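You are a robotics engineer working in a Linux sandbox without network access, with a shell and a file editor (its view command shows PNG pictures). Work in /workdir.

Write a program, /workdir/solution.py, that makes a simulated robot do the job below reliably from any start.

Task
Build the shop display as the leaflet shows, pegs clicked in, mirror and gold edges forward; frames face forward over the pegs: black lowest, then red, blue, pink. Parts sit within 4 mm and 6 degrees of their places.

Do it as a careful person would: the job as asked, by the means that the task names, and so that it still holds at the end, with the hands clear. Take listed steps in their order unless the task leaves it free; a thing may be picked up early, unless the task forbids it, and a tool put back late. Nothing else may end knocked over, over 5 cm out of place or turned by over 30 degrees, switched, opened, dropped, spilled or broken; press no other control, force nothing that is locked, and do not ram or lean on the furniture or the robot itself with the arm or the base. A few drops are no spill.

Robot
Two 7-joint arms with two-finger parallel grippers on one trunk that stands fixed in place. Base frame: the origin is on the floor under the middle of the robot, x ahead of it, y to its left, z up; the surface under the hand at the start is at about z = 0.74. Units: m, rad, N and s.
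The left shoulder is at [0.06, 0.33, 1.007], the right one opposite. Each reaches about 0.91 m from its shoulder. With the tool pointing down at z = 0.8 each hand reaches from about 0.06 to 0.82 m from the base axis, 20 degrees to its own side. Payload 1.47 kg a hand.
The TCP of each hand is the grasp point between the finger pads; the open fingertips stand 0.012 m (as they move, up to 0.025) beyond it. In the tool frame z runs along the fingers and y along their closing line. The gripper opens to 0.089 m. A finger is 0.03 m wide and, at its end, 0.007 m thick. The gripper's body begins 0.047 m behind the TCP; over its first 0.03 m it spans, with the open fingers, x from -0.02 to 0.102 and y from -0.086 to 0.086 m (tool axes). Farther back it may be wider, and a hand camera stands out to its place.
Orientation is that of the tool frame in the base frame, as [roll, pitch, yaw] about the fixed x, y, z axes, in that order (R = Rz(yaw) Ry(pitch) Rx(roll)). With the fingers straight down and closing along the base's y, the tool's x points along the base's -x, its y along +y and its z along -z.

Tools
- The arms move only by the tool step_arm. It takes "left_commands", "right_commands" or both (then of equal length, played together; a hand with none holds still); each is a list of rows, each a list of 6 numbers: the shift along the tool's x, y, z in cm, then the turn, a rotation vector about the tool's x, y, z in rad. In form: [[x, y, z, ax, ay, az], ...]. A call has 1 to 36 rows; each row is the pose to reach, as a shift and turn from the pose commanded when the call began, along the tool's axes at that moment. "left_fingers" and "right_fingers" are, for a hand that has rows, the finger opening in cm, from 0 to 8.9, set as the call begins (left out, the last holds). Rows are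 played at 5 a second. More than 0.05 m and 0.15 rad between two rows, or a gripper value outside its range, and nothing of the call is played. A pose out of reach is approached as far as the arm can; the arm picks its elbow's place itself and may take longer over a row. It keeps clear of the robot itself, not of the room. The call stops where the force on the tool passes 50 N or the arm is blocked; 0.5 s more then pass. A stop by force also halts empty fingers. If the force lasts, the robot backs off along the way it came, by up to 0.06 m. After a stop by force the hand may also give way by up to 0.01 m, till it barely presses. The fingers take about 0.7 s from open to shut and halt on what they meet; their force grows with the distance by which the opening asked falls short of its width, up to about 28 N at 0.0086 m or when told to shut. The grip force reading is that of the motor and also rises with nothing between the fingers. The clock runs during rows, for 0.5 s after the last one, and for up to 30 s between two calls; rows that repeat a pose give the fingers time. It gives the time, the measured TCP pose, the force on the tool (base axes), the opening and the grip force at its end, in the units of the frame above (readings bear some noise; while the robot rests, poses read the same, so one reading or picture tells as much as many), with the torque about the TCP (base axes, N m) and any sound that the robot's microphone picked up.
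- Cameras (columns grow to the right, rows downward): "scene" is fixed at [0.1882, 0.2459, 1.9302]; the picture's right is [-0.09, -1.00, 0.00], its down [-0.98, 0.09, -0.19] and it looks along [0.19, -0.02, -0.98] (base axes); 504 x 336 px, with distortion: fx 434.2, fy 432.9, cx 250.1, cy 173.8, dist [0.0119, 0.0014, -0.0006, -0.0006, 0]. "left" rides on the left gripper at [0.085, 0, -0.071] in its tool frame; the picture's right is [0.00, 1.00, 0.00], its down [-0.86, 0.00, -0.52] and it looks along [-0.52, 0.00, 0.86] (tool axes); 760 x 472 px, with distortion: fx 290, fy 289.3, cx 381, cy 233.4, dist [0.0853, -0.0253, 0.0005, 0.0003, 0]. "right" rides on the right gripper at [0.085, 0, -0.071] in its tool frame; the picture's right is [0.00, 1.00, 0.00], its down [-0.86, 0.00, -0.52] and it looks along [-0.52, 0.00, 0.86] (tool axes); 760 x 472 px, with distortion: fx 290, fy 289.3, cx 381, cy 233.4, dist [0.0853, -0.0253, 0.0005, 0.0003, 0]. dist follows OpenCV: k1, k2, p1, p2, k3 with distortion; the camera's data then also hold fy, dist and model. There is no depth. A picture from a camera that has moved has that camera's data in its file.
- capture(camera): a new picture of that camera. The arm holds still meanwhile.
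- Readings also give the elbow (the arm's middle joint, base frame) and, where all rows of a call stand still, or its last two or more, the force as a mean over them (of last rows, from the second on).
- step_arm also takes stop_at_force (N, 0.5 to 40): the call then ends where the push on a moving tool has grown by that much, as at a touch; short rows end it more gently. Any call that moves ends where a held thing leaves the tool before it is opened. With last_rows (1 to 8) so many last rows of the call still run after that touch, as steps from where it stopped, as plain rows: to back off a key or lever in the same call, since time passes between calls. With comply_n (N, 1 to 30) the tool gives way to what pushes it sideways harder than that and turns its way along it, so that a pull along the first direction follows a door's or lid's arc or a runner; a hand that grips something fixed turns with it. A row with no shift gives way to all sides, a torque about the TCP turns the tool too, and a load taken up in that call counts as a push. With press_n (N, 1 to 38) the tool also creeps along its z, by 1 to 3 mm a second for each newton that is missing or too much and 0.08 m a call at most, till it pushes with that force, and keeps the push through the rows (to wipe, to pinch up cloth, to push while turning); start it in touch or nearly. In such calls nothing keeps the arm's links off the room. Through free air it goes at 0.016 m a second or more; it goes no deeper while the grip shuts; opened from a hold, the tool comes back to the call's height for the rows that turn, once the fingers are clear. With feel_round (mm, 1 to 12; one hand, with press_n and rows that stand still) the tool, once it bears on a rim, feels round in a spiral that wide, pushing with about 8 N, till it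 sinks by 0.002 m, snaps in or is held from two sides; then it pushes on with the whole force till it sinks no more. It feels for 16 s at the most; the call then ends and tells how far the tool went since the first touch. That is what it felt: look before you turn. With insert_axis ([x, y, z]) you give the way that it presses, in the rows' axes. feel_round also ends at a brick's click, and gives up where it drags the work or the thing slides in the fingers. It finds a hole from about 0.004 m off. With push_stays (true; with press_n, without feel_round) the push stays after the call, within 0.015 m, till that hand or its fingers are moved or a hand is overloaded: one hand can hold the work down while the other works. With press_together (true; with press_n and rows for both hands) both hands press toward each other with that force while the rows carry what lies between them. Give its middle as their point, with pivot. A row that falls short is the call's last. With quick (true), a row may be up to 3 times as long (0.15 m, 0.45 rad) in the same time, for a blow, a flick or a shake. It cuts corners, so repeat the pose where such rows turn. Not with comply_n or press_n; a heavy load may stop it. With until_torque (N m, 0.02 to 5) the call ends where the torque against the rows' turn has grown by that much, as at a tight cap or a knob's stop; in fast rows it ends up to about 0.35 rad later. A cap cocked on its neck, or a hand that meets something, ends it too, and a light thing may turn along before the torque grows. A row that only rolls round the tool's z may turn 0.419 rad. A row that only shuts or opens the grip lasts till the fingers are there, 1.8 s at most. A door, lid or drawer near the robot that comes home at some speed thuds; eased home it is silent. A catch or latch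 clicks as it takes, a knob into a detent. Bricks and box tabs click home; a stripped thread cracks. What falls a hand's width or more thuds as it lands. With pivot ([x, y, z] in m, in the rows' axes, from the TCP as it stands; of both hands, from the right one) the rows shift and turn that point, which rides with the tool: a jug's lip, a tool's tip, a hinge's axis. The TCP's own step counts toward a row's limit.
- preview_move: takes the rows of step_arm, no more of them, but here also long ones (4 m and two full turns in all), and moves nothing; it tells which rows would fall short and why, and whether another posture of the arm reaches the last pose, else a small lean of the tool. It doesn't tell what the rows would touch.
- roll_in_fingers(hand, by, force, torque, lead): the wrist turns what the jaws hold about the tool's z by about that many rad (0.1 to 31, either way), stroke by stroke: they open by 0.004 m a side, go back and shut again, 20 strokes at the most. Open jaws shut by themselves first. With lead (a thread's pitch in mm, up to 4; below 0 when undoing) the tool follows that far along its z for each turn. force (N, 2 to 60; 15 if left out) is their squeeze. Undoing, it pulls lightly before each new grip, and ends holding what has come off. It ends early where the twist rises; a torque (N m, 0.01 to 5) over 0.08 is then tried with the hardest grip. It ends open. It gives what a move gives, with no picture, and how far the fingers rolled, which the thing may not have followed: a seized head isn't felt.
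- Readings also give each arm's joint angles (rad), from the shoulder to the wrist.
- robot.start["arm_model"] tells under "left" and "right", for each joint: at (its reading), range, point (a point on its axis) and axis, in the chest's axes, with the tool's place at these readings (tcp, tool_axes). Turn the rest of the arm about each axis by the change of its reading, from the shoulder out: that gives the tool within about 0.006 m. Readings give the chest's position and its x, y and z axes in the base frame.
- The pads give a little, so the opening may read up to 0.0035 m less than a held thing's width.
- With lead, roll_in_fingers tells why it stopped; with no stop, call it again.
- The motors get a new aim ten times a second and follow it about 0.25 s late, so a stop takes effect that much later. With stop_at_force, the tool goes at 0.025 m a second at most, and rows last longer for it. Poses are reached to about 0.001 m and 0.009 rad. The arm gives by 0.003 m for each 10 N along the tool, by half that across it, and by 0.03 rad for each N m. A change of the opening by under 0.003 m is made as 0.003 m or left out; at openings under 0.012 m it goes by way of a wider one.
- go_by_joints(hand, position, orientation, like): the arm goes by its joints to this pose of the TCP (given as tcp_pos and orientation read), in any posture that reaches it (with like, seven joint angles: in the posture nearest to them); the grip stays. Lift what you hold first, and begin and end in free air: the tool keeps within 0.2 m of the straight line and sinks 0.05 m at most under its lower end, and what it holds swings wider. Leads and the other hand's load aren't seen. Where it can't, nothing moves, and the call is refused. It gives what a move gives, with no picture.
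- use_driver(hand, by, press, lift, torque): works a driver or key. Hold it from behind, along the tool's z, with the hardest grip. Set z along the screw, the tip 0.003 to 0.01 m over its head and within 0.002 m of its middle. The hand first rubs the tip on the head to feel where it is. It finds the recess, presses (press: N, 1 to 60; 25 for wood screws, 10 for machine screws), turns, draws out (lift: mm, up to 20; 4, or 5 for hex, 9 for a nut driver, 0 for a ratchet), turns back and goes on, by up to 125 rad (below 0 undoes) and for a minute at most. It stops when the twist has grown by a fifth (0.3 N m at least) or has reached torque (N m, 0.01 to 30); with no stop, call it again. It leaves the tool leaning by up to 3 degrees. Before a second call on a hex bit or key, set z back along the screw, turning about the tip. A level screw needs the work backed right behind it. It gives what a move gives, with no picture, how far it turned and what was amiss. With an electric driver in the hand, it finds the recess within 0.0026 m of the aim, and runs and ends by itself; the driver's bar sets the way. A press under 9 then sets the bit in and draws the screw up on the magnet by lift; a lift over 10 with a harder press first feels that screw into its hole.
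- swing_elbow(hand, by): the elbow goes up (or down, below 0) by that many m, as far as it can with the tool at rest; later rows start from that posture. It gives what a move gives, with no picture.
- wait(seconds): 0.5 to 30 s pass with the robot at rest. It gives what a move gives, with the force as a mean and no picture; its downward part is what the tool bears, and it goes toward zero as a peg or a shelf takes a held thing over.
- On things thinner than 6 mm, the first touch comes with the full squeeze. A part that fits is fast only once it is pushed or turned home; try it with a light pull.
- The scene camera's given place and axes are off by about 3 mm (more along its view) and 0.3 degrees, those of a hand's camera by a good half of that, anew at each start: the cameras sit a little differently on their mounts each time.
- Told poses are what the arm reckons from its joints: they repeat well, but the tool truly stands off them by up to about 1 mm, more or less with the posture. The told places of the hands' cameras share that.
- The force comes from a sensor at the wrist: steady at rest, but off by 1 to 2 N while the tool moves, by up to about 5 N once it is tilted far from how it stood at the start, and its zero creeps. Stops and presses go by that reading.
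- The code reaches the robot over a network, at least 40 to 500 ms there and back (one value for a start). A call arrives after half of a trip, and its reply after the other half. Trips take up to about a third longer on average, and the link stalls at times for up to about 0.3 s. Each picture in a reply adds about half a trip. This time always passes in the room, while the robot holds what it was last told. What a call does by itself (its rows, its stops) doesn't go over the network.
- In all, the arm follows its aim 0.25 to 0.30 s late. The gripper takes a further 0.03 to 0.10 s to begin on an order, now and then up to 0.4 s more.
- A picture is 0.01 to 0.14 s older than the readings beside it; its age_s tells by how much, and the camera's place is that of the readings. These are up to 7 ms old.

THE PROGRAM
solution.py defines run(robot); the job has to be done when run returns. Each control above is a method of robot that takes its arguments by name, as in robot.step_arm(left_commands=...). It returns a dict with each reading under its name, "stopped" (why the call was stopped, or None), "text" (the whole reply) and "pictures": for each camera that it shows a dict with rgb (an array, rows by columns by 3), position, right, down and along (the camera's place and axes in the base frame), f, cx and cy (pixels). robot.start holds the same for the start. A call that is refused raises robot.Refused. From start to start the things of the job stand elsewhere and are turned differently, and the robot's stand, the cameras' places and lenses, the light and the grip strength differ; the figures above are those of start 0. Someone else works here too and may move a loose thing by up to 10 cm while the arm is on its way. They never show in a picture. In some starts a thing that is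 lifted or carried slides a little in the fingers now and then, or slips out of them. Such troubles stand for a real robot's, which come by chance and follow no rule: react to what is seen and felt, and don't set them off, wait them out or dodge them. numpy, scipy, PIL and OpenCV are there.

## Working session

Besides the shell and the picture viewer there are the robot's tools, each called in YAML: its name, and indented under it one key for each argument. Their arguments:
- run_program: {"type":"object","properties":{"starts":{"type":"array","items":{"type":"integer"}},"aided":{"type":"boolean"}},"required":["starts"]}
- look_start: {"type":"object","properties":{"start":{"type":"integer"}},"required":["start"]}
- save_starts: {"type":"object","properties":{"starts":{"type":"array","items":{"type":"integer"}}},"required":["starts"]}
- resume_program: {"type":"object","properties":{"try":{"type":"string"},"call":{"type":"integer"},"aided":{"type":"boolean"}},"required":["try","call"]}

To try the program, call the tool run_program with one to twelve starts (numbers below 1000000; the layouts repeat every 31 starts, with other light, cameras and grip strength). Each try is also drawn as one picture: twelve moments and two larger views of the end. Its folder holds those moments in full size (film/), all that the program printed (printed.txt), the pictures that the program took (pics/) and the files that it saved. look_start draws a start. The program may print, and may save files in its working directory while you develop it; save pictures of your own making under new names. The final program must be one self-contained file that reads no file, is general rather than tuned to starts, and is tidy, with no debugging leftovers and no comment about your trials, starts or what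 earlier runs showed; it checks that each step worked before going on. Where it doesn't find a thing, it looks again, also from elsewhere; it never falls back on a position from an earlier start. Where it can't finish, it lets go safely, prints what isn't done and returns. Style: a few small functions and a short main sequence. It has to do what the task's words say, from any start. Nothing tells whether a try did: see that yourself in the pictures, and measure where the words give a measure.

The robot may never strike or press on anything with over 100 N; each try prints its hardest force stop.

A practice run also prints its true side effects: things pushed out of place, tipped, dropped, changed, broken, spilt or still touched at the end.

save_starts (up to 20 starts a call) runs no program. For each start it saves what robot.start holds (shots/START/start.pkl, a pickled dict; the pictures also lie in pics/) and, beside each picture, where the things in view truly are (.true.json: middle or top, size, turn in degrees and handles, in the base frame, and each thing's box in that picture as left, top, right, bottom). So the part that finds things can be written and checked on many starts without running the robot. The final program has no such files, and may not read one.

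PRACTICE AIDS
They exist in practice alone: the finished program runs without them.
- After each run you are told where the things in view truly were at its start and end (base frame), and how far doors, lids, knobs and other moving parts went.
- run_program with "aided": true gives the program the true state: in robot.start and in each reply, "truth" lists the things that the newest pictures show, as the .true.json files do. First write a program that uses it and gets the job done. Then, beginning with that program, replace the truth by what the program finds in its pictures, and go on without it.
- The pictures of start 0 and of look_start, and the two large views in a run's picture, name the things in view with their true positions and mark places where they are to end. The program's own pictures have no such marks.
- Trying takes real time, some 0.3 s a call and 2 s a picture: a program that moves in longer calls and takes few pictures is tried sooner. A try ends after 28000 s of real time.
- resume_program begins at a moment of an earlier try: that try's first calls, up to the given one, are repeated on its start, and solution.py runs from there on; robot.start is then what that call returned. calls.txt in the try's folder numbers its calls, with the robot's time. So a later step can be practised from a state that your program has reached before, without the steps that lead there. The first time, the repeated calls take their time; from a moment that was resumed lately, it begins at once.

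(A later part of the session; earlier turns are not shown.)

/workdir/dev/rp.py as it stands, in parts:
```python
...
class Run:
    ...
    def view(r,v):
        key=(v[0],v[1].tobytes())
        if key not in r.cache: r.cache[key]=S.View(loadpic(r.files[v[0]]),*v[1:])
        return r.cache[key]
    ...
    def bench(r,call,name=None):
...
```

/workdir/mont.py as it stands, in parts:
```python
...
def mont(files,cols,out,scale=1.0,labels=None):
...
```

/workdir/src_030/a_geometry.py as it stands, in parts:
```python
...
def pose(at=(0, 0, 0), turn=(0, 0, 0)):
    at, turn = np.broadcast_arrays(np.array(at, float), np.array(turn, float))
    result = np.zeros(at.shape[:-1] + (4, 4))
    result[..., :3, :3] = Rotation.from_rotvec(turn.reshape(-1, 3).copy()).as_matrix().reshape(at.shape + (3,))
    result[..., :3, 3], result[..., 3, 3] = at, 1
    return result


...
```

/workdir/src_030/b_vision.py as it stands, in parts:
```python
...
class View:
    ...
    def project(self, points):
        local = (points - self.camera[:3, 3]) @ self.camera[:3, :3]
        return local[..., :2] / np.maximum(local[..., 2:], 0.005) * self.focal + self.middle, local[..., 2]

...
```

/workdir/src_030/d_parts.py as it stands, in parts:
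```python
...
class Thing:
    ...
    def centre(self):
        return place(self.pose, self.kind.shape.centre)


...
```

run_program:
  starts: [88,78,65,76,74,77,62,64,66,69,73,82]
  aided: true

```text
start 88: the program ran to its end; ended at 1312 s after 520 calls; force stops 0; side effects: none; picture: runs/030_start88/film.png
truly, at the start (base frame, m): display plinth middle [0.563, 0.25, 0.75], turned -90.0 degrees; stepped side panel middle [0.654, 0.441, 0.819], turned 2.0 degrees; stepped side panel middle [0.656, 0.394, 0.819], turned 2.0 degrees; display shelf middle [0.497, 0.623, 0.754], turned -90.0 degrees; display frame middle [0.873, 0.136, 0.763], turned 93.0 degrees; display shelf middle [0.575, 0.623, 0.754], turned -90.0 degrees; display frame middle [0.386, -0.115, 0.763], turned -78.0 degrees; display shelf middle [0.653, 0.623, 0.754], turned -90.0 degrees; display frame middle [0.663, -0.128, 0.763], turned -68.0 degrees; display shelf middle [0.731, 0.622, 0.754], turned -90.0 degrees; display frame middle [0.463, -0.118, 0.763], turned -86.0 degrees; mirror panel middle [0.595, 0.102, 0.8], turned -3.0 degrees; header sign middle [0.405, 0.238, 0.76], turned -96.0 degrees; name plate middle [0.591, 0.03, 0.763], turned -3.0 degrees; nose peg middle [0.595, -0.039, 0.746], turned 12.0 degrees; nose peg middle [0.354, 0.152, 0.746], turned 6.0 degrees
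truly, at the end (base frame, m): display plinth middle [0.563, 0.25, 0.75], turned -90.0 degrees; stepped side panel middle [0.572, 0.172, 0.823], turned 0.0 degrees; stepped side panel middle [0.572, 0.328, 0.823], turned 0.0 degrees; display shelf middle [0.485, 0.25, 0.784], turned -90.0 degrees; display frame middle [0.477, 0.251, 0.81], turned -90.0 degrees; display shelf middle [0.535, 0.25, 0.812], turned -90.0 degrees; display frame middle [0.527, 0.249, 0.838], turned -90.0 degrees; display shelf middle [0.585, 0.25, 0.84], turned -90.0 degrees; display frame middle [0.577, 0.251, 0.866], turned -90.0 degrees; display shelf middle [0.635, 0.25, 0.868], turned -90.0 degrees; display frame middle [0.627, 0.251, 0.894], turned -90.0 degrees; mirror panel middle [0.672, 0.25, 0.92], turned -90.0 degrees; header sign middle [0.672, 0.25, 0.984], turned -90.0 degrees; nose peg middle [0.624, 0.25, 0.877], turned 1.0 degrees; nose peg middle [0.524, 0.25, 0.821], turned -56.0 degrees; nose peg middle [0.574, 0.25, 0.849], turned 115.0 degrees
truly, parts that move: left temple turns from 8 (shut) to 90 (open) degrees: 8 at the start, 8 to 8 on the way, 8 at the end; right temple turns from 0 (shut) to 90 (open) degrees: 0 at the start, 0 to 0 on the way, 0 at the end
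the peg is not where it was
the display is built
clock 1312 calls 520 cpu 136

start 78: the program ran to its end; ended at 1485 s after 606 calls; force stops 0; side effects: ball was pushed out of place; picture: runs/030_start78/film.png
truly, at the start (base frame, m): display plinth middle [0.724, 0.166, 0.75], turned -92.0 degrees; stepped side panel middle [0.664, 0.353, 0.819], turned -1.0 degrees; stepped side panel middle [0.664, 0.305, 0.819], turned -1.0 degrees; display shelf middle [0.603, 0.489, 0.754], turned -64.0 degrees; display frame middle [0.63, -0.118, 0.763], turned 0.0 degrees; display shelf middle [0.673, 0.524, 0.754], turned -64.0 degrees; display frame middle [0.518, -0.18, 0.763], turned -97.0 degrees; display shelf middle [0.743, 0.558, 0.754], turned -64.0 degrees; display frame middle [0.816, -0.203, 0.763], turned -62.0 degrees; display shelf middle [0.813, 0.593, 0.754], turned -64.0 degrees; display frame middle [0.674, -0.217, 0.763], turned -91.0 degrees; mirror panel middle [0.699, 0.013, 0.8], turned 0.0 degrees; header sign middle [0.699, -0.023, 0.766], turned 0.0 degrees; name plate middle [0.699, -0.059, 0.763], turned 0.0 degrees; nose peg middle [0.56, -0.211, 0.746], turned 1.0 degrees; nose peg middle [0.451, -0.164, 0.746], turned -37.0 degrees
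truly, at the end (base frame, m): display plinth middle [0.663, 0.151, 0.75], turned -99.0 degrees; stepped side panel middle [0.684, 0.227, 0.823], turned -9.0 degrees; stepped side panel middle [0.66, 0.073, 0.823], turned -9.0 degrees; display shelf middle [0.586, 0.163, 0.784], turned -99.0 degrees; display frame middle [0.579, 0.164, 0.81], turned -99.0 degrees; display shelf middle [0.636, 0.156, 0.812], turned -99.0 degrees; display frame middle [0.629, 0.157, 0.838], turned -99.0 degrees; display shelf middle [0.685, 0.148, 0.84], turned -99.0 degrees; display frame middle [0.677, 0.15, 0.866], turned -99.0 degrees; display shelf middle [0.735, 0.14, 0.868], turned -99.0 degrees; display frame middle [0.727, 0.142, 0.894], turned -99.0 degrees; mirror panel middle [0.77, 0.135, 0.92], turned -99.0 degrees; header sign middle [0.771, 0.135, 0.984], turned 81.0 degrees; name plate middle [0.548, 0.169, 0.767], turned 81.0 degrees; nose peg middle [0.674, 0.15, 0.849], turned 86.0 degrees; nose peg middle [0.575, 0.165, 0.793], turned 39.0 degrees
the hands can not get at the shelf
the side panel is not where it was
the side panel is not where it was
the hands can not get at the shelf
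the hands can not get at the shelf
the hands can not get at the shelf
the shelf slipped out of the fingers
the peg is not where it was
the peg is not where it was
the right hand found no way
the display is built
clock 1485 calls 604 cpu 250

start 65: the program ran to its end; ended at 1212 s after 493 calls; force stops 0; side effects: none; picture: runs/030_start65/film.png
truly, at the start (base frame, m): display plinth middle [0.71, 0.147, 0.75], turned -92.0 degrees; stepped side panel middle [0.678, 0.336, 0.819], turned -4.0 degrees; stepped side panel middle [0.675, 0.288, 0.819], turned -4.0 degrees; display shelf middle [0.489, 0.512, 0.754], turned -99.0 degrees; display frame middle [0.445, -0.13, 0.763], turned -68.0 degrees; display shelf middle [0.566, 0.501, 0.754], turned -99.0 degrees; display frame middle [0.523, -0.231, 0.763], turned -91.0 degrees; display shelf middle [0.644, 0.489, 0.754], turned -99.0 degrees; display frame middle [0.856, -0.095, 0.763], turned -97.0 degrees; display shelf middle [0.721, 0.477, 0.754], turned -99.0 degrees; display frame middle [0.573, -0.204, 0.763], turned -106.0 degrees; mirror panel middle [0.694, -0.02, 0.8], turned 2.0 degrees; header sign middle [0.651, -0.243, 0.76], turned 76.0 degrees; name plate middle [0.696, -0.092, 0.763], turned 2.0 degrees; nose peg middle [0.892, 0.12, 0.746], turned -93.0 degrees; nose peg middle [0.513, 0.258, 0.746], turned -48.0 degrees
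truly, at the end (base frame, m): display plinth middle [0.603, 0.131, 0.75], turned -91.0 degrees; stepped side panel middle [0.613, 0.209, 0.823], turned -1.0 degrees; stepped side panel middle [0.611, 0.053, 0.823], turned -1.0 degrees; display shelf middle [0.526, 0.132, 0.784], turned -91.0 degrees; display frame middle [0.519, 0.132, 0.81], turned -91.0 degrees; display shelf middle [0.575, 0.131, 0.812], turned -91.0 degrees; display frame middle [0.568, 0.132, 0.838], turned -91.0 degrees; display shelf middle [0.625, 0.13, 0.84], turned -91.0 degrees; display frame middle [0.618, 0.131, 0.866], turned -91.0 degrees; display shelf middle [0.675, 0.13, 0.868], turned -91.0 degrees; display frame middle [0.667, 0.13, 0.894], turned -91.0 degrees; mirror panel middle [0.712, 0.129, 0.92], turned -91.0 degrees; header sign middle [0.712, 0.13, 0.984], turned 89.0 degrees; name plate middle [0.487, 0.132, 0.767], turned -91.0 degrees; nose peg middle [0.614, 0.131, 0.849], turned 106.0 degrees; nose peg middle [0.664, 0.13, 0.877], turned 153.0 degrees
truly, parts that move: right temple turns from 0 (shut) to 90 (open) degrees: 0 at the start, 0 to 0 on the way, 0 at the end
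the peg is not where it was
there is no way to put the peg aside
there is no way to put the peg aside
the display is built
clock 1212 calls 493 cpu 296

start 76: the program ran to its end; ended at 1334 s after 529 calls; force stops 0; side effects: none; picture: runs/030_start76/film.png
truly, at the start (base frame, m): display plinth middle [0.663, 0.25, 0.75], turned -90.0 degrees; stepped side panel middle [0.677, 0.442, 0.819], turned 5.0 degrees; stepped side panel middle [0.681, 0.395, 0.819], turned 5.0 degrees; display shelf middle [0.5, 0.647, 0.754], turned -96.0 degrees; display frame middle [0.835, 0.08, 0.763], turned -105.0 degrees; display shelf middle [0.577, 0.64, 0.754], turned -96.0 degrees; display frame middle [0.492, -0.098, 0.763], turned -71.0 degrees; display shelf middle [0.655, 0.632, 0.754], turned -96.0 degrees; display frame middle [0.713, -0.135, 0.763], turned -74.0 degrees; display shelf middle [0.732, 0.624, 0.754], turned -96.0 degrees; display frame middle [0.58, -0.122, 0.763], turned -91.0 degrees; mirror panel middle [0.694, 0.114, 0.8], turned 0.0 degrees; header sign middle [0.456, 0.084, 0.76], turned 102.0 degrees; name plate middle [0.694, 0.042, 0.763], turned 0.0 degrees; nose peg middle [0.466, 0.253, 0.746], turned 129.0 degrees; nose peg middle [0.467, 0.205, 0.746], turned 133.0 degrees
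truly, at the end (base frame, m): display plinth middle [0.629, 0.243, 0.75], turned -89.0 degrees; stepped side panel middle [0.639, 0.166, 0.823], turned 1.0 degrees; stepped side panel middle [0.637, 0.322, 0.823], turned 1.0 degrees; display shelf middle [0.551, 0.243, 0.784], turned -89.0 degrees; display frame middle [0.544, 0.244, 0.81], turned -90.0 degrees; display shelf middle [0.601, 0.243, 0.812], turned -89.0 degrees; display frame middle [0.593, 0.243, 0.838], turned -90.0 degrees; display shelf middle [0.651, 0.244, 0.84], turned -89.0 degrees; display frame middle [0.643, 0.244, 0.866], turned -89.0 degrees; display shelf middle [0.701, 0.244, 0.868], turned -89.0 degrees; display frame middle [0.693, 0.245, 0.894], turned -89.0 degrees; mirror panel middle [0.738, 0.244, 0.92], turned -89.0 degrees; header sign middle [0.738, 0.244, 0.984], turned 90.0 degrees; name plate middle [0.512, 0.243, 0.767], turned -90.0 degrees; nose peg middle [0.54, 0.243, 0.793], turned 33.0 degrees; nose peg middle [0.59, 0.243, 0.821], turned 66.0 degrees
the peg is not where it was
the left hand found no way
the display is built
clock 1333 calls 529 cpu 182

start 74: the program ran to its end; ended at 1142 s after 475 calls; force stops 0; side effects: none; picture: runs/030_start74/film.png
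truly, at the start (base frame, m): display plinth middle [0.651, 0.299, 0.75], turned -96.0 degrees; stepped side panel middle [0.689, 0.492, 0.819], turned 2.0 degrees; stepped side panel middle [0.69, 0.444, 0.819], turned 2.0 degrees; display shelf middle [0.486, 0.716, 0.754], turned -103.0 degrees; display frame middle [0.847, 0.035, 0.763], turned 149.0 degrees; display shelf middle [0.562, 0.698, 0.754], turned -103.0 degrees; display frame middle [0.463, -0.069, 0.763], turned -94.0 degrees; display shelf middle [0.638, 0.68, 0.754], turned -103.0 degrees; display frame middle [0.723, -0.027, 0.763], turned -90.0 degrees; display shelf middle [0.714, 0.662, 0.754], turned -103.0 degrees; display frame middle [0.656, -0.035, 0.763], turned -119.0 degrees; mirror panel middle [0.65, 0.15, 0.8], turned -1.0 degrees; header sign middle [0.582, -0.064, 0.76], turned 86.0 degrees; name plate middle [0.649, 0.078, 0.763], turned -1.0 degrees; nose peg middle [0.405, -0.059, 0.746], turned 154.0 degrees; nose peg middle [0.453, 0.349, 0.746], turned 135.0 degrees
truly, at the end (base frame, m): display plinth middle [0.605, 0.294, 0.75], turned -97.0 degrees; stepped side panel middle [0.605, 0.216, 0.823], turned -7.0 degrees; stepped side panel middle [0.623, 0.37, 0.823], turned -7.0 degrees; display shelf middle [0.529, 0.304, 0.784], turned -97.0 degrees; display frame middle [0.522, 0.304, 0.81], turned -97.0 degrees; display shelf middle [0.578, 0.298, 0.812], turned -97.0 degrees; display frame middle [0.571, 0.3, 0.838], turned -98.0 degrees; display shelf middle [0.627, 0.291, 0.84], turned -97.0 degrees; display frame middle [0.62, 0.291, 0.866], turned -97.0 degrees; display shelf middle [0.677, 0.285, 0.868], turned -97.0 degrees; display frame middle [0.669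, 0.287, 0.894], turned -97.0 degrees; mirror panel middle [0.714, 0.281, 0.92], turned -97.0 degrees; header sign middle [0.714, 0.282, 0.984], turned -97.0 degrees; name plate middle [0.49, 0.308, 0.767], turned -97.0 degrees; nose peg middle [0.567, 0.299, 0.821], turned 26.0 degrees; nose peg middle [0.666, 0.287, 0.877], turned 42.0 degrees
truly, parts that move: right temple turns from 0 (shut) to 90 (open) degrees: 0 at the start, 0 to 0 on the way, 0 at the end
the display is built
clock 1142 calls 475 cpu 179

start 77: the program ran to its end; ended at 1435 s after 494 calls; force stops 0; side effects: none; picture: runs/030_start77/film.png
truly, at the start (base frame, m): display plinth middle [0.659, 0.302, 0.75], turned -89.0 degrees; stepped side panel middle [0.698, 0.505, 0.819], turned 0.0 degrees; stepped side panel middle [0.698, 0.457, 0.819], turned 0.0 degrees; display shelf middle [0.591, 0.66, 0.754], turned -93.0 degrees; display frame middle [0.694, -0.07, 0.763], turned 75.0 degrees; display shelf middle [0.669, 0.656, 0.754], turned -93.0 degrees; display frame middle [0.508, -0.108, 0.763], turned -114.0 degrees; display shelf middle [0.747, 0.651, 0.754], turned -93.0 degrees; display frame middle [0.8, -0.053, 0.763], turned -61.0 degrees; display shelf middle [0.825, 0.647, 0.754], turned -93.0 degrees; display frame middle [0.587, -0.063, 0.763], turned -102.0 degrees; mirror panel middle [0.722, 0.122, 0.8], turned -3.0 degrees; header sign middle [0.726, 0.173, 0.76], turned -175.0 degrees; name plate middle [0.719, 0.05, 0.763], turned -3.0 degrees; nose peg middle [0.478, 0.015, 0.746], turned -17.0 degrees; nose peg middle [0.595, 0.118, 0.762], turned -114.0 degrees
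truly, at the end (base frame, m): display plinth middle [0.592, 0.299, 0.75], turned -89.0 degrees; stepped side panel middle [0.599, 0.378, 0.823], turned 1.0 degrees; stepped side panel middle [0.603, 0.222, 0.823], turned 1.0 degrees; display shelf middle [0.515, 0.297, 0.784], turned -89.0 degrees; display frame middle [0.507, 0.297, 0.81], turned -89.0 degrees; display shelf middle [0.565, 0.299, 0.812], turned -89.0 degrees; display frame middle [0.556, 0.298, 0.838], turned -89.0 degrees; display shelf middle [0.614, 0.3, 0.84], turned -89.0 degrees; display frame middle [0.606, 0.301, 0.866], turned -88.0 degrees; display shelf middle [0.664, 0.301, 0.868], turned -89.0 degrees; display frame middle [0.656, 0.301, 0.894], turned -89.0 degrees; mirror panel middle [0.701, 0.302, 0.92], turned -89.0 degrees; header sign middle [0.701, 0.302, 0.984], turned 92.0 degrees; name plate middle [0.476, 0.297, 0.767], turned -89.0 degrees; nose peg middle [0.554, 0.298, 0.821], turned 133.0 degrees; nose peg middle [0.603, 0.299, 0.849], turned 155.0 degrees
the hands can not get at the shelf
the hands can not get at the shelf
the hands can not get at the shelf
the peg is not where it was
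the peg does not go into its place
the peg does not go into its place
the hands can not get at the peg
the hands can not get at the peg
GAVE UP peg
not done: peg
clock 1435 calls 494 cpu 188

start 62: the program ran to its end; ended at 1154 s after 528 calls; force stops 0; side effects: none; picture: runs/030_start62/film.png
truly, at the start (base frame, m): display plinth middle [0.513, 0.2, 0.75], turned -90.0 degrees; stepped side panel middle [0.538, 0.402, 0.819], turned -8.0 degrees; stepped side panel middle [0.531, 0.354, 0.819], turned -8.0 degrees; display shelf middle [0.366, 0.632, 0.754], turned -109.0 degrees; display frame middle [0.491, -0.175, 0.763], turned 96.0 degrees; display shelf middle [0.439, 0.607, 0.754], turned -109.0 degrees; display frame middle [0.353, -0.188, 0.763], turned -91.0 degrees; display shelf middle [0.513, 0.581, 0.754], turned -109.0 degrees; display frame middle [0.54, -0.213, 0.763], turned -92.0 degrees; display shelf middle [0.587, 0.555, 0.754], turned -109.0 degrees; display frame middle [0.428, -0.124, 0.763], turned -114.0 degrees; mirror panel middle [0.545, 0.046, 0.8], turned 0.0 degrees; header sign middle [0.313, 0.024, 0.76], turned -99.0 degrees; name plate middle [0.545, -0.026, 0.763], turned 0.0 degrees; nose peg middle [0.312, -0.162, 0.746], turned 81.0 degrees; nose peg middle [0.344, 0.31, 0.746], turned -173.0 degrees
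truly, at the end (base frame, m): display plinth middle [0.513, 0.2, 0.75], turned -90.0 degrees; stepped side panel middle [0.522, 0.278, 0.823], turned 0.0 degrees; stepped side panel middle [0.522, 0.122, 0.823], turned 0.0 degrees; display shelf middle [0.436, 0.2, 0.784], turned -90.0 degrees; display frame middle [0.428, 0.2, 0.81], turned -91.0 degrees; display shelf middle [0.485, 0.2, 0.812], turned -90.0 degrees; display frame middle [0.477, 0.2, 0.838], turned -90.0 degrees; display shelf middle [0.535, 0.2, 0.84], turned -90.0 degrees; display frame middle [0.528, 0.2, 0.866], turned -91.0 degrees; display shelf middle [0.585, 0.2, 0.868], turned -90.0 degrees; display frame middle [0.577, 0.199, 0.894], turned -89.0 degrees; mirror panel middle [0.622, 0.2, 0.92], turned -90.0 degrees; header sign middle [0.622, 0.2, 0.984], turned 90.0 degrees; name plate middle [0.397, 0.2, 0.767], turned -90.0 degrees; nose peg middle [0.425, 0.2, 0.793], turned -29.0 degrees; nose peg middle [0.524, 0.2, 0.849], turned 61.0 degrees
the display is built
clock 1154 calls 528 cpu 129

start 64: the program ran to its end; ended at 1355 s after 578 calls; force stops 0; side effects: none; picture: runs/030_start64/film.png
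truly, at the start (base frame, m): display plinth middle [0.463, 0.25, 0.75], turned -90.0 degrees; stepped side panel middle [0.448, 0.437, 0.819], turned 2.0 degrees; stepped side panel middle [0.449, 0.389, 0.819], turned 2.0 degrees; display shelf middle [0.405, 0.585, 0.754], turned -96.0 degrees; display frame middle [0.477, -0.208, 0.763], turned -108.0 degrees; display shelf middle [0.483, 0.577, 0.754], turned -96.0 degrees; display frame middle [0.3, -0.118, 0.763], turned -85.0 degrees; display shelf middle [0.561, 0.569, 0.754], turned -96.0 degrees; display frame middle [0.596, -0.13, 0.763], turned -66.0 degrees; display shelf middle [0.638, 0.561, 0.754], turned -96.0 degrees; display frame middle [0.379, -0.148, 0.763], turned -114.0 degrees; mirror panel middle [0.495, 0.096, 0.8], turned 0.0 degrees; header sign middle [0.739, 0.13, 0.76], turned 71.0 degrees; name plate middle [0.495, 0.024, 0.763], turned 0.0 degrees; nose peg middle [0.246, 0.258, 0.746], turned -136.0 degrees; nose peg middle [0.509, -0.017, 0.746], turned 66.0 degrees
truly, at the end (base frame, m): display plinth middle [0.463, 0.25, 0.75], turned -90.0 degrees; stepped side panel middle [0.472, 0.172, 0.823], turned 0.0 degrees; stepped side panel middle [0.472, 0.328, 0.823], turned 0.0 degrees; display shelf middle [0.385, 0.25, 0.784], turned -90.0 degrees; display frame middle [0.378, 0.251, 0.81], turned -90.0 degrees; display shelf middle [0.435, 0.25, 0.812], turned -90.0 degrees; display frame middle [0.427, 0.25, 0.838], turned -92.0 degrees; display shelf middle [0.485, 0.25, 0.84], turned -90.0 degrees; display frame middle [0.477, 0.25, 0.866], turned -90.0 degrees; display shelf middle [0.535, 0.25, 0.868], turned -90.0 degrees; display frame middle [0.527, 0.25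, 0.894], turned -90.0 degrees; mirror panel middle [0.572, 0.25, 0.92], turned -90.0 degrees; header sign middle [0.572, 0.25, 0.984], turned -90.0 degrees; name plate middle [0.455, 0.114, 0.756], turned 24.0 degrees; nose peg middle [0.374, 0.25, 0.793], turned 59.0 degrees; nose peg middle [0.474, 0.25, 0.849], turned 31.0 degrees
the shelf slipped out of the fingers
the peg is not where it was
the peg is not where it was
the header slipped out of the fingers
the name plate slipped out of the fingers
the name plate slipped out of the fingers
the hands can not get at the name plate
the hands can not get at the name plate
the hands can not get at the name plate
GAVE UP name plate
the red frame is not where it was
the red frame slipped out of the fingers
there is no room round the red frame
not done: name plate
clock 1355 calls 578 cpu 210

start 66: the program ran to its end; ended at 1230 s after 548 calls; force stops 0; side effects: none; picture: runs/030_start66/film.png
truly, at the start (base frame, m): display plinth middle [0.469, 0.239, 0.75], turned 91.0 degrees; stepped side panel middle [0.503, 0.449, 0.819], turned 8.0 degrees; stepped side panel middle [0.51, 0.401, 0.819], turned 8.0 degrees; display shelf middle [0.422, 0.619, 0.754], turned -97.0 degrees; display frame middle [0.525, -0.086, 0.763], turned -120.0 degrees; display shelf middle [0.499, 0.609, 0.754], turned -97.0 degrees; display frame middle [0.361, -0.105, 0.763], turned -93.0 degrees; display shelf middle [0.577, 0.6, 0.754], turned -97.0 degrees; display frame middle [0.669, -0.1, 0.763], turned -92.0 degrees; display shelf middle [0.654, 0.591, 0.754], turned -97.0 degrees; display frame middle [0.446, -0.125, 0.763], turned -89.0 degrees; mirror panel middle [0.564, 0.103, 0.8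], turned 0.0 degrees; header sign middle [0.565, 0.067, 0.766], turned 0.0 degrees; name plate middle [0.565, 0.031, 0.763], turned 0.0 degrees; nose peg middle [0.319, -0.111, 0.746], turned -16.0 degrees; nose peg middle [0.31, 0.117, 0.746], turned 98.0 degrees
truly, at the end (base frame, m): display plinth middle [0.469, 0.239, 0.75], turned 91.0 degrees; stepped side panel middle [0.458, 0.317, 0.823], turned -179.0 degrees; stepped side panel middle [0.462, 0.161, 0.823], turned -179.0 degrees; display shelf middle [0.546, 0.242, 0.784], turned 91.0 degrees; display frame middle [0.555, 0.24, 0.81], turned 91.0 degrees; display shelf middle [0.496, 0.24, 0.812], turned 91.0 degrees; display frame middle [0.505, 0.242, 0.838], turned 92.0 degrees; display shelf middle [0.447, 0.239, 0.84], turned 91.0 degrees; display frame middle [0.454, 0.239, 0.866], turned 91.0 degrees; display shelf middle [0.397, 0.238, 0.868], turned 91.0 degrees; display frame middle [0.405, 0.239, 0.894], turned 91.0 degrees; mirror panel middle [0.36, 0.236, 0.92], turned 91.0 degrees; header sign middle [0.36, 0.236, 0.984], turned -88.0 degrees; name plate middle [0.585, 0.242, 0.767], turned 91.0 degrees; nose peg middle [0.557, 0.242, 0.793], turned 120.0 degrees; nose peg middle [0.507, 0.241, 0.821], turned 92.0 degrees
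the pink frame slipped out of the fingers
the display is built
clock 1230 calls 548 cpu 136

start 69: the program ran to its end; ended at 1427 s after 566 calls; force stops 0; side effects: none; picture: runs/030_start69/film.png
truly, at the start (base frame, m): display plinth middle [0.726, 0.08, 0.75], turned 84.0 degrees; stepped side panel middle [0.717, 0.316, 0.819], turned 2.0 degrees; stepped side panel middle [0.719, 0.268, 0.819], turned 2.0 degrees; display shelf middle [0.499, 0.464, 0.754], turned -88.0 degrees; display frame middle [0.653, -0.264, 0.763], turned -77.0 degrees; display shelf middle [0.577, 0.466, 0.754], turned -88.0 degrees; display frame middle [0.51, -0.242, 0.763], turned -100.0 degrees; display shelf middle [0.655, 0.468, 0.754], turned -88.0 degrees; display frame middle [0.76, -0.3, 0.763], turned -84.0 degrees; display shelf middle [0.733, 0.47, 0.754], turned -88.0 degrees; display frame middle [0.58, -0.255, 0.763], turned -108.0 degrees; mirror panel middle [0.655, -0.063, 0.8], turned 1.0 degrees; header sign middle [0.713, -0.25, 0.76], turned 88.0 degrees; name plate middle [0.657, -0.135, 0.763], turned 1.0 degrees; nose peg middle [0.526, 0.035, 0.746], turned 162.0 degrees; nose peg middle [0.906, -0.145, 0.746], turned 83.0 degrees
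truly, at the end (base frame, m): display plinth middle [0.617, 0.088, 0.75], turned 86.0 degrees; stepped side panel middle [0.613, 0.166, 0.823], turned 176.0 degrees; stepped side panel middle [0.602, 0.011, 0.823], turned 176.0 degrees; display shelf middle [0.693, 0.083, 0.784], turned 86.0 degrees; display frame middle [0.702, 0.081, 0.81], turned 87.0 degrees; display shelf middle [0.644, 0.086, 0.812], turned 86.0 degrees; display frame middle [0.652, 0.086, 0.838], turned 87.0 degrees; display shelf middle [0.594, 0.09, 0.84], turned 86.0 degrees; display frame middle [0.601, 0.089, 0.866], turned 87.0 degrees; display shelf middle [0.544, 0.093, 0.868], turned 86.0 degrees; display frame middle [0.552, 0.09, 0.894], turned 86.0 degrees; mirror panel middle [0.507, 0.095, 0.92], turned 86.0 degrees; header sign middle [0.508, 0.095, 0.984], turned -94.0 degrees; name plate middle [0.732, 0.081, 0.767], turned -94.0 degrees; nose peg middle [0.655, 0.086, 0.821], turned -137.0 degrees; nose peg middle [0.555, 0.092, 0.877], turned -165.0 degrees
truly, parts that move: left temple turns from 8 (shut) to 90 (open) degrees: 8 at the start, 8 to 8 on the way, 8 at the end; right temple turns from 0 (shut) to 90 (open) degrees: 0 at the start, 0 to 0 on the way, 0 at the end
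the peg is not where it was
the display is built
clock 1427 calls 566 cpu 220

start 73: the program ran to its end; ended at 1134 s after 467 calls; force stops 0; side effects: none; picture: runs/030_start73/film.png
truly, at the start (base frame, m): display plinth middle [0.563, 0.15, 0.75], turned -90.0 degrees; stepped side panel middle [0.577, 0.334, 0.819], turned -5.0 degrees; stepped side panel middle [0.573, 0.286, 0.819], turned -5.0 degrees; display shelf middle [0.39, 0.518, 0.754], turned -99.0 degrees; display frame middle [0.619, -0.313, 0.763], turned 91.0 degrees; display shelf middle [0.467, 0.506, 0.754], turned -99.0 degrees; display frame middle [0.42, -0.192, 0.763], turned -94.0 degrees; display shelf middle [0.544, 0.494, 0.754], turned -99.0 degrees; display frame middle [0.761, -0.111, 0.763], turned -93.0 degrees; display shelf middle [0.621, 0.482, 0.754], turned -99.0 degrees; display frame middle [0.535, -0.258, 0.763], turned -117.0 degrees; mirror panel middle [0.595, -0.004, 0.8], turned 0.0 degrees; header sign middle [0.795, 0.153, 0.76], turned -115.0 degrees; name plate middle [0.595, -0.076, 0.763], turned 0.0 degrees; nose peg middle [0.485, -0.126, 0.746], turned 82.0 degrees; nose peg middle [0.602, -0.174, 0.746], turned 35.0 degrees
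truly, at the end (base frame, m): display plinth middle [0.56, 0.149, 0.75], turned -90.0 degrees; stepped side panel middle [0.569, 0.227, 0.823], turned 0.0 degrees; stepped side panel middle [0.57, 0.071, 0.823], turned 0.0 degrees; display shelf middle [0.483, 0.149, 0.784], turned -90.0 degrees; display frame middle [0.475, 0.148, 0.81], turned -91.0 degrees; display shelf middle [0.533, 0.149, 0.812], turned -90.0 degrees; display frame middle [0.525, 0.149, 0.838], turned -91.0 degrees; display shelf middle [0.583, 0.149, 0.84], turned -90.0 degrees; display frame middle [0.575, 0.148, 0.866], turned -90.0 degrees; display shelf middle [0.633, 0.149, 0.868], turned -90.0 degrees; display frame middle [0.624, 0.15, 0.894], turned -90.0 degrees; mirror panel middle [0.669, 0.149, 0.92], turned -90.0 degrees; header sign middle [0.669, 0.149, 0.984], turned -90.0 degrees; name plate middle [0.444, 0.149, 0.767], turned -90.0 degrees; nose peg middle [0.472, 0.149, 0.793], turned 92.0 degrees; nose peg middle [0.572, 0.149, 0.849], turned 117.0 degrees
there is no room round the peg
the peg is not where it was
the peg is not where it was
the peg is not where it was
the display is built
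clock 1134 calls 467 cpu 145

start 82: the program ran to its end; ended at 1148 s after 517 calls; force stops 0; side effects: none; picture: runs/030_start82/film.png
truly, at the start (base frame, m): display plinth middle [0.636, 0.283, 0.75], turned -94.0 degrees; stepped side panel middle [0.71, 0.496, 0.819], turned 5.0 degrees; stepped side panel middle [0.714, 0.448, 0.819], turned 5.0 degrees; display shelf middle [0.533, 0.672, 0.754], turned -89.0 degrees; display frame middle [0.412, -0.068, 0.763], turned -88.0 degrees; display shelf middle [0.611, 0.674, 0.754], turned -89.0 degrees; display frame middle [0.494, -0.08, 0.763], turned -94.0 degrees; display shelf middle [0.689, 0.676, 0.754], turned -89.0 degrees; display frame middle [0.624, -0.065, 0.763], turned -92.0 degrees; display shelf middle [0.767, 0.678, 0.754], turned -89.0 degrees; display frame middle [0.553, -0.108, 0.763], turned -68.0 degrees; mirror panel middle [0.636, 0.139, 0.8], turned 5.0 degrees; header sign middle [0.639, 0.103, 0.766], turned 5.0 degrees; name plate middle [0.642, 0.067, 0.763], turned 5.0 degrees; nose peg middle [0.846, 0.137, 0.746], turned -32.0 degrees; nose peg middle [0.666, -0.126, 0.746], turned -76.0 degrees
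truly, at the end (base frame, m): display plinth middle [0.61, 0.289, 0.75], turned -94.0 degrees; stepped side panel middle [0.614, 0.21, 0.823], turned -4.0 degrees; stepped side panel middle [0.624, 0.366, 0.823], turned -4.0 degrees; display shelf middle [0.533, 0.294, 0.784], turned -94.0 degrees; display frame middle [0.524, 0.293, 0.81], turned -94.0 degrees; display shelf middle [0.582, 0.291, 0.812], turned -94.0 degrees; display frame middle [0.575, 0.292, 0.838], turned -94.0 degrees; display shelf middle [0.632, 0.287, 0.84], turned -94.0 degrees; display frame middle [0.624, 0.288, 0.866], turned -93.0 degrees; display shelf middle [0.682, 0.284, 0.868], turned -94.0 degrees; display frame middle [0.673, 0.286, 0.894], turned -94.0 degrees; mirror panel middle [0.719, 0.282, 0.92], turned -94.0 degrees; header sign middle [0.718, 0.282, 0.984], turned 86.0 degrees; name plate middle [0.494, 0.296, 0.767], turned -94.0 degrees; nose peg middle [0.671, 0.285, 0.877], turned 111.0 degrees; nose peg middle [0.621, 0.288, 0.849], turned 26.0 degrees
the peg is not where it was
the display is built
clock 1148 calls 517 cpu 199
```

```bash
cd /workdir; grep -n "bring\|TROUBLE\|GAVE\|draw\|set_aside" runs/030_start78/log.txt | cut -c1-150 | head -70
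```

```text
96:    39 #18     draw_shelf shelf@(814 592 755)
97:    39 #18      TROUBLE the hands can not get at the shelf
99:    39 #18  bring seat side panel (78 9 8)
120:    79 #24    TROUBLE the side panel is not where it was
160:   120 #32  bring seat side panel (78 9 8)
252:   163 #53  bring seat side panel (-78 9 8)
271:   176 #60    TROUBLE the side panel is not where it was
311:   211 #68  bring seat side panel (-78 9 8)
400:   242 #85     draw_shelf shelf@(814 592 755)
401:   242 #85      TROUBLE the hands can not get at the shelf
403:   242 #85   draw_display 
404:   242 #85    draw dish@(535 238 747) (493 244 740) yaw 168.0 tilt 0.0
433:   282 #95     draw_shelf shelf@(814 592 755)
434:   282 #95      TROUBLE the hands can not get at the shelf
436:   282 #95   draw_display 
437:   282 #95    draw plinth@(724 166 749) (653 147 740) yaw -96.8 tilt 0.0
468:   319 #104    draw_shelf shelf@(814 592 755)
469:   319 #104     TROUBLE the hands can not get at the shelf
471:   319 #104 bring seat shelf (0 -77 42)
500:   349 #114    TROUBLE the shelf slipped out of the fingers
542:   372 #122 bring seat shelf (0 -77 42)
630:   404 #141 bring seat shelf (0 -27 70)
718:   437 #160 bring seat shelf (0 23 98)
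806:   470 #179 bring seat shelf (0 73 126)
810:   470 #179   draw_shelf shelf@(812 593 754)
825:   491 #187 bring seat shelf (0 73 126)
905:   518 #203 bring seat peg (0 -88 42)
920:   534 #207   TROUBLE the peg is not where it was
922:   534 #207 bring seat peg (0 -88 42)
1017:   624 #243 bring seat peg (0 -38 70)
1031:   639 #247   TROUBLE the peg is not where it was
1033:   639 #247 bring seat peg (0 -38 70)
1067:   667 #260 bring seat peg (0 -38 70)
1107:   691 #273 bring seat peg (0 -38 70)
1150:   718 #286 bring seat peg (0 -38 70)
1245:   796 #322 bring seat peg (0 12 98)
1346:   902 #362 bring seat peg (0 62 126)
1450:   993 #401 bring seat mirror (0 109 124)
1533:  1036 #419 bring seat header (0 109 224)
1620:  1070 #436 bring seat name plate (0 -116 10)
1705:  1108 #454 bring seat black frame (0 -86 47)
1856:  1191 #486 bring seat red frame (0 -36 75)
1953:  1243 #509 bring seat blue frame (0 14 103)
2022:  1292 #528    TROUBLE the right hand found no way
2024:  1292 #528    TROUBLE the right hand found no way
2030:  1298 #529    TROUBLE the right hand found no way
2051:  1310 #536 bring seat blue frame (0 14 103)
2198:  1382 #568 bring seat pink frame (0 64 131)
```

View /workdir/runs/030_start78/film.png

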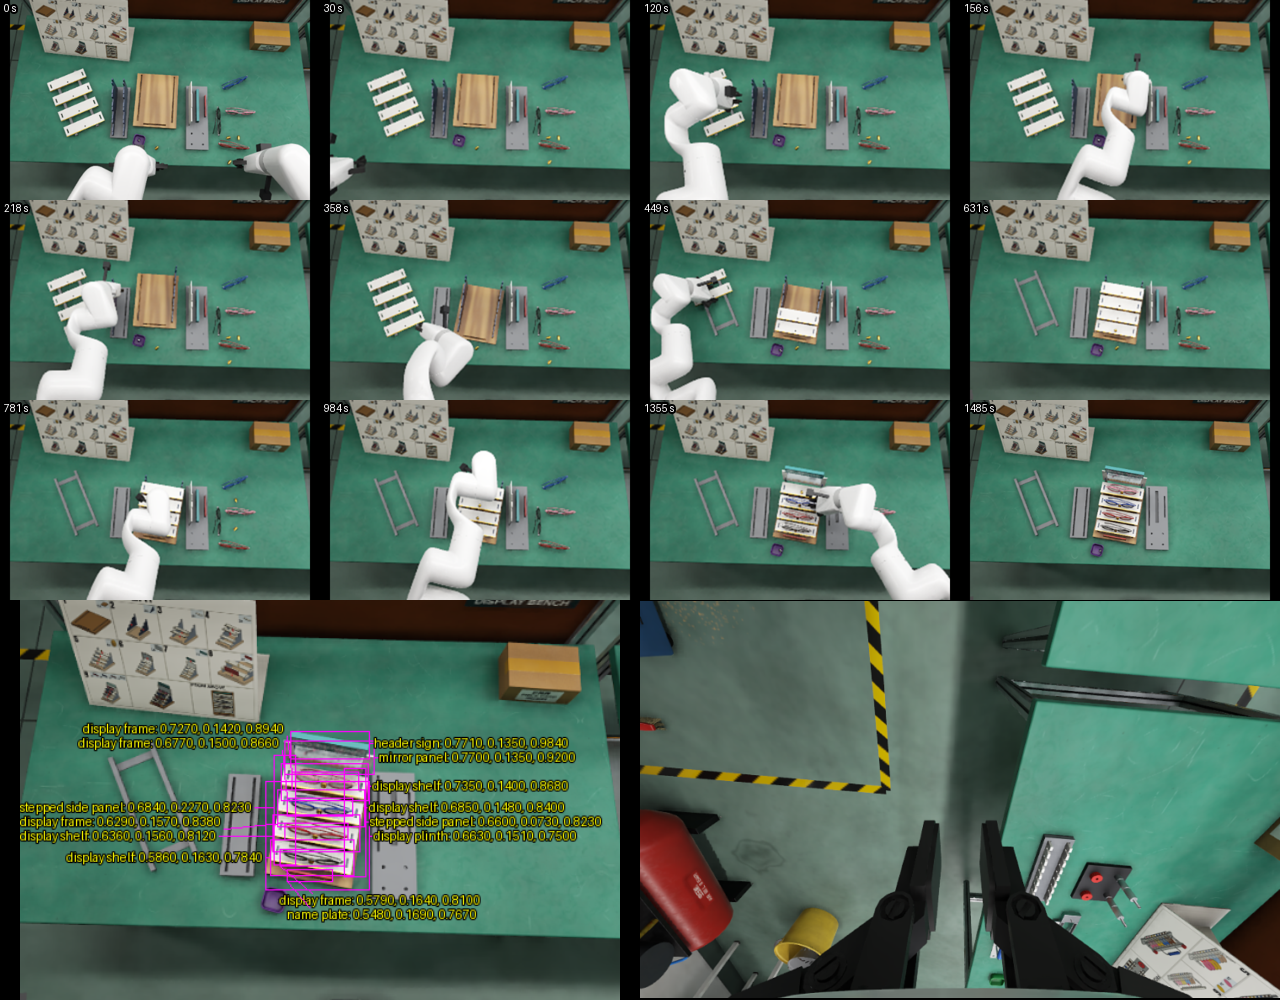

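```bash
cd /workdir && python dev/lg.py 030_78 85 105 | cut -c1-220; cat > dev/t78.py <<'E'
from rp import *
r=Run('030_78'); B=r.bench(85); d=B.dish; print(d.pose[:3,3])
ims=[];labels=[]
seen=set()
for e in r.ev:
    if e['kind'] in('refit','fit','find') and 'views' in e:
        for v in e['views']:
            if v[0] in seen: continue
            seen.add(v[0]); V=r.view(v); c=d.centre() if int(v[0][:3])<91 else np.array([.493,.244,.747])
            px,dep=V.project(c[None]); px=px[0]
            if 0.03<dep[0]<0.26 and 40<px[0]<720 and 40<px[1]<430:
                h=int(0.05/dep[0]*290); im=V.rgb[max(0,int(px[1])-h):int(px[1])+h,max(0,int(px[0])-h):int(px[0])+h,::-1][::-1,::-1]
                ims.append(cv2.resize(im,(250,250),interpolation=cv2.INTER_CUBIC)); labels.append(v[0])
print(len(ims)); k=max(1,len(ims)//20); mont(ims[:8]+ims[8::k][:12],5,'view/a.png',labels=labels[:8]+labels[8::k][:12])
E
OMP_NUM_THREADS=1 python dev/t78.py
```

```text
85   sits_right seat side panel (-78 9 8) side panel@(736 243 822)
85     track plinth@(724 166 750) 0.004 0.75 of 223 moved (0 -0.1 -0.6) (0 0 0.2) =  (724 166 739) yaw -92.3 tilt 0 | e-t (0.3 0.3 -0.6) yaw -92.0 tilt 0
85     fit share 0.73 of 65 moved (0 -0.3 0) (0 0 -0.1) = (737 244 747) yaw -92.4 tilt 0.0
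85    0.82 of 218 moved (-0.1 0.4 0.3) (0.1 0.1 0.2)
85    misfit 0.15 (-0.1 -0.3 -0.4) (0.1 0.1 0) = 1 (736 244 747) yaw -92.4 tilt 0.2 | e-t (0.3 0.7 -1.0) yaw -2.0 tilt 0
85 prepare
85  choose_site = (653 147 740) yaw -96.8 tilt 0 cpu 20.3
85  make_room
85   unblock shelf@(814 592 755)
85    draw_shelf shelf@(814 592 755)
85     TROUBLE the hands can not get at the shelf
85   empty_hands
85  draw_display
85   draw dish@(535 238 747) (493 244 740) yaw 168.0 tilt 0.0
85    take_hold dish@(535 238 747) left grasp at(0 0 10) z(0.00 00 -1.00) x(0.00 1.00 00) w50
85     park right
85     move left (535 238 816) yaw -102.0 tilt 180 0.062 step l n=10  -> (534.7 237.7 816.2) F(-0.1 0.5 0.4) w11.9  step l n=2 fingers=6.2 -> (534.7 237.8 816.2) F(-0.2 0.3 0.3) w61.5
88     track dish@(535 238 747) 0.44 of 62 moved (0.5 1.1 0.1) (0.1 0 -0.5) =  (535 239 740) yaw 167.5 tilt 0.1
89     step l n=11 saf=6 -> (535.2 239.0 765.9) F(0 -0.4 0.4) w61.5
90     track dish@(535 239 748) 0.35 of 62 moved (-0.2 -0.6 0.2) (-0.1 0 -0.5) =  (535 239 740) yaw 167.0 tilt 0.0
90     close_on left dish@(535 239 748) step l n=2 fingers=0 -> (535.0 239.0 766.0) F(0.2 -0.7 0.4) w51.9 step l n=11 saf=16 -> (493.3 245.3 766.2) F(0.4 -0.3 0.3) w51.9
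92    let_go left step l n=2 fingers=5.9 -> (493.3 245.3 766.2) F(0.1 -0.3 0.4) w59.2 step l n=5  -> (493.4 245.6 815.8) F(0.1 -0.1 -0.2) w59.2
95    track dish@(452 252 748) 0.02 0.47 of 62 moved (41.6 -6.4 0.0) (0 0 0.8) =  (493 245 741) yaw 167.5 tilt 0.7
95  choose_site = (653 147 740) yaw -96.8 tilt 0 cpu 14.8
95  make_room
95   unblock shelf@(814 592 755)
95    draw_shelf shelf@(814 592 755)
95     TROUBLE the hands can not get at the shelf
95   empty_hands
95  draw_display
95   draw plinth@(724 166 749) (653 147 740) yaw -96.8 tilt 0.0
95    take_hold side panel@(730 88 822) left grasp at(0 20 78) z(0.00 0.37 -0.93) x(0.00 0.93 0.37) w5
95     park right
95     move left (745 87 881) yaw -2.3 tilt 158.0 0.017 step l n=20 fingers=1.7 -> (745.5 87.0 881.3) F(-0.3 -0.4 -0.1) w16.8 
97     track side panel@(730 88 822) 0.73 of 171 moved (0 0.1 -0.1) (0 0 -0.4) =  (730 88 747) yaw -92.7 tilt 0 | e-t (0.1 0 -0.7) yaw -2.0 tilt 0
97     track mirror@(700 14 800) 0.45 of 35 moved (0.6 0 0) (0 0 0.1) =  (700 14 744) yaw -0.3 tilt 0 | e-t (1.2 0.9 0) yaw 0 tilt 0
98     step l n=11 saf=6 -> (745.2 87.2 830.6) F(-0.2 -0.5 -0.2) w16.8
99     track side panel@(730 88 822) 0.81 of 43 moved (0 -0.5 0.0) (0 0 0.3) =  (730 88 747) yaw -92.4 tilt 0 | e-t (0.1 -0.5 -0.7) yaw -2.0 tilt 0
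99     close_on left side panel@(730 88 822) step l n=2 fingers=0 -> (744.8 86.9 831.0) F(-0.8 -1.1 0.0) w5.2 step l n=21 saf=16 -> (672.4 69.7 834.3) F(5.7 0.6 0.9) w5.2
101    let_go left step l n=2 fingers=1.2 -> (672.5 69.8 834.1) F(-0.3 -0.6 0.0) w11.9 step l n=5  -> (667.8 67.2 881.8) F(-0.6 -0.3 -0.1) w11.9
104    track plinth@(660 151 753) 0.02 0.78 of 171 moved (2.6 -0.6 -0.8) (0 0 -0.8) =  (663 150 739) yaw -98.6 tilt 0 | e-t (0 -0.5 -0.8) yaw -99.0 tilt 0
104  choose_site =  cpu 9.7
104  make_room
104   unblock shelf@(814 592 755)
104    draw_shelf shelf@(814 592 755)
104     TROUBLE the hands can not get at the shelf
104   empty_hands
104 bring seat shelf (0 -77 42)
104  best_plan shelf@(604 489 754) = plan 0 left grasp at(0 0 2) z(0.00 0.00 -1.00) x(-1.00 0.00 00) w48
104  take_hold shelf@(604 489 754) left grasp at(0 0 2) z(0.00 0.00 -1.00) x(-1.00 0.00 00) w48
104   park right
104   move left (604 489 818) yaw 116.2 tilt 180 0.062 step l n=22  -> (604.3 488.0 816.9) F(-0.4 -0.4 -0.1) w11.9 
[0.53 0.24 0.74]
43
```

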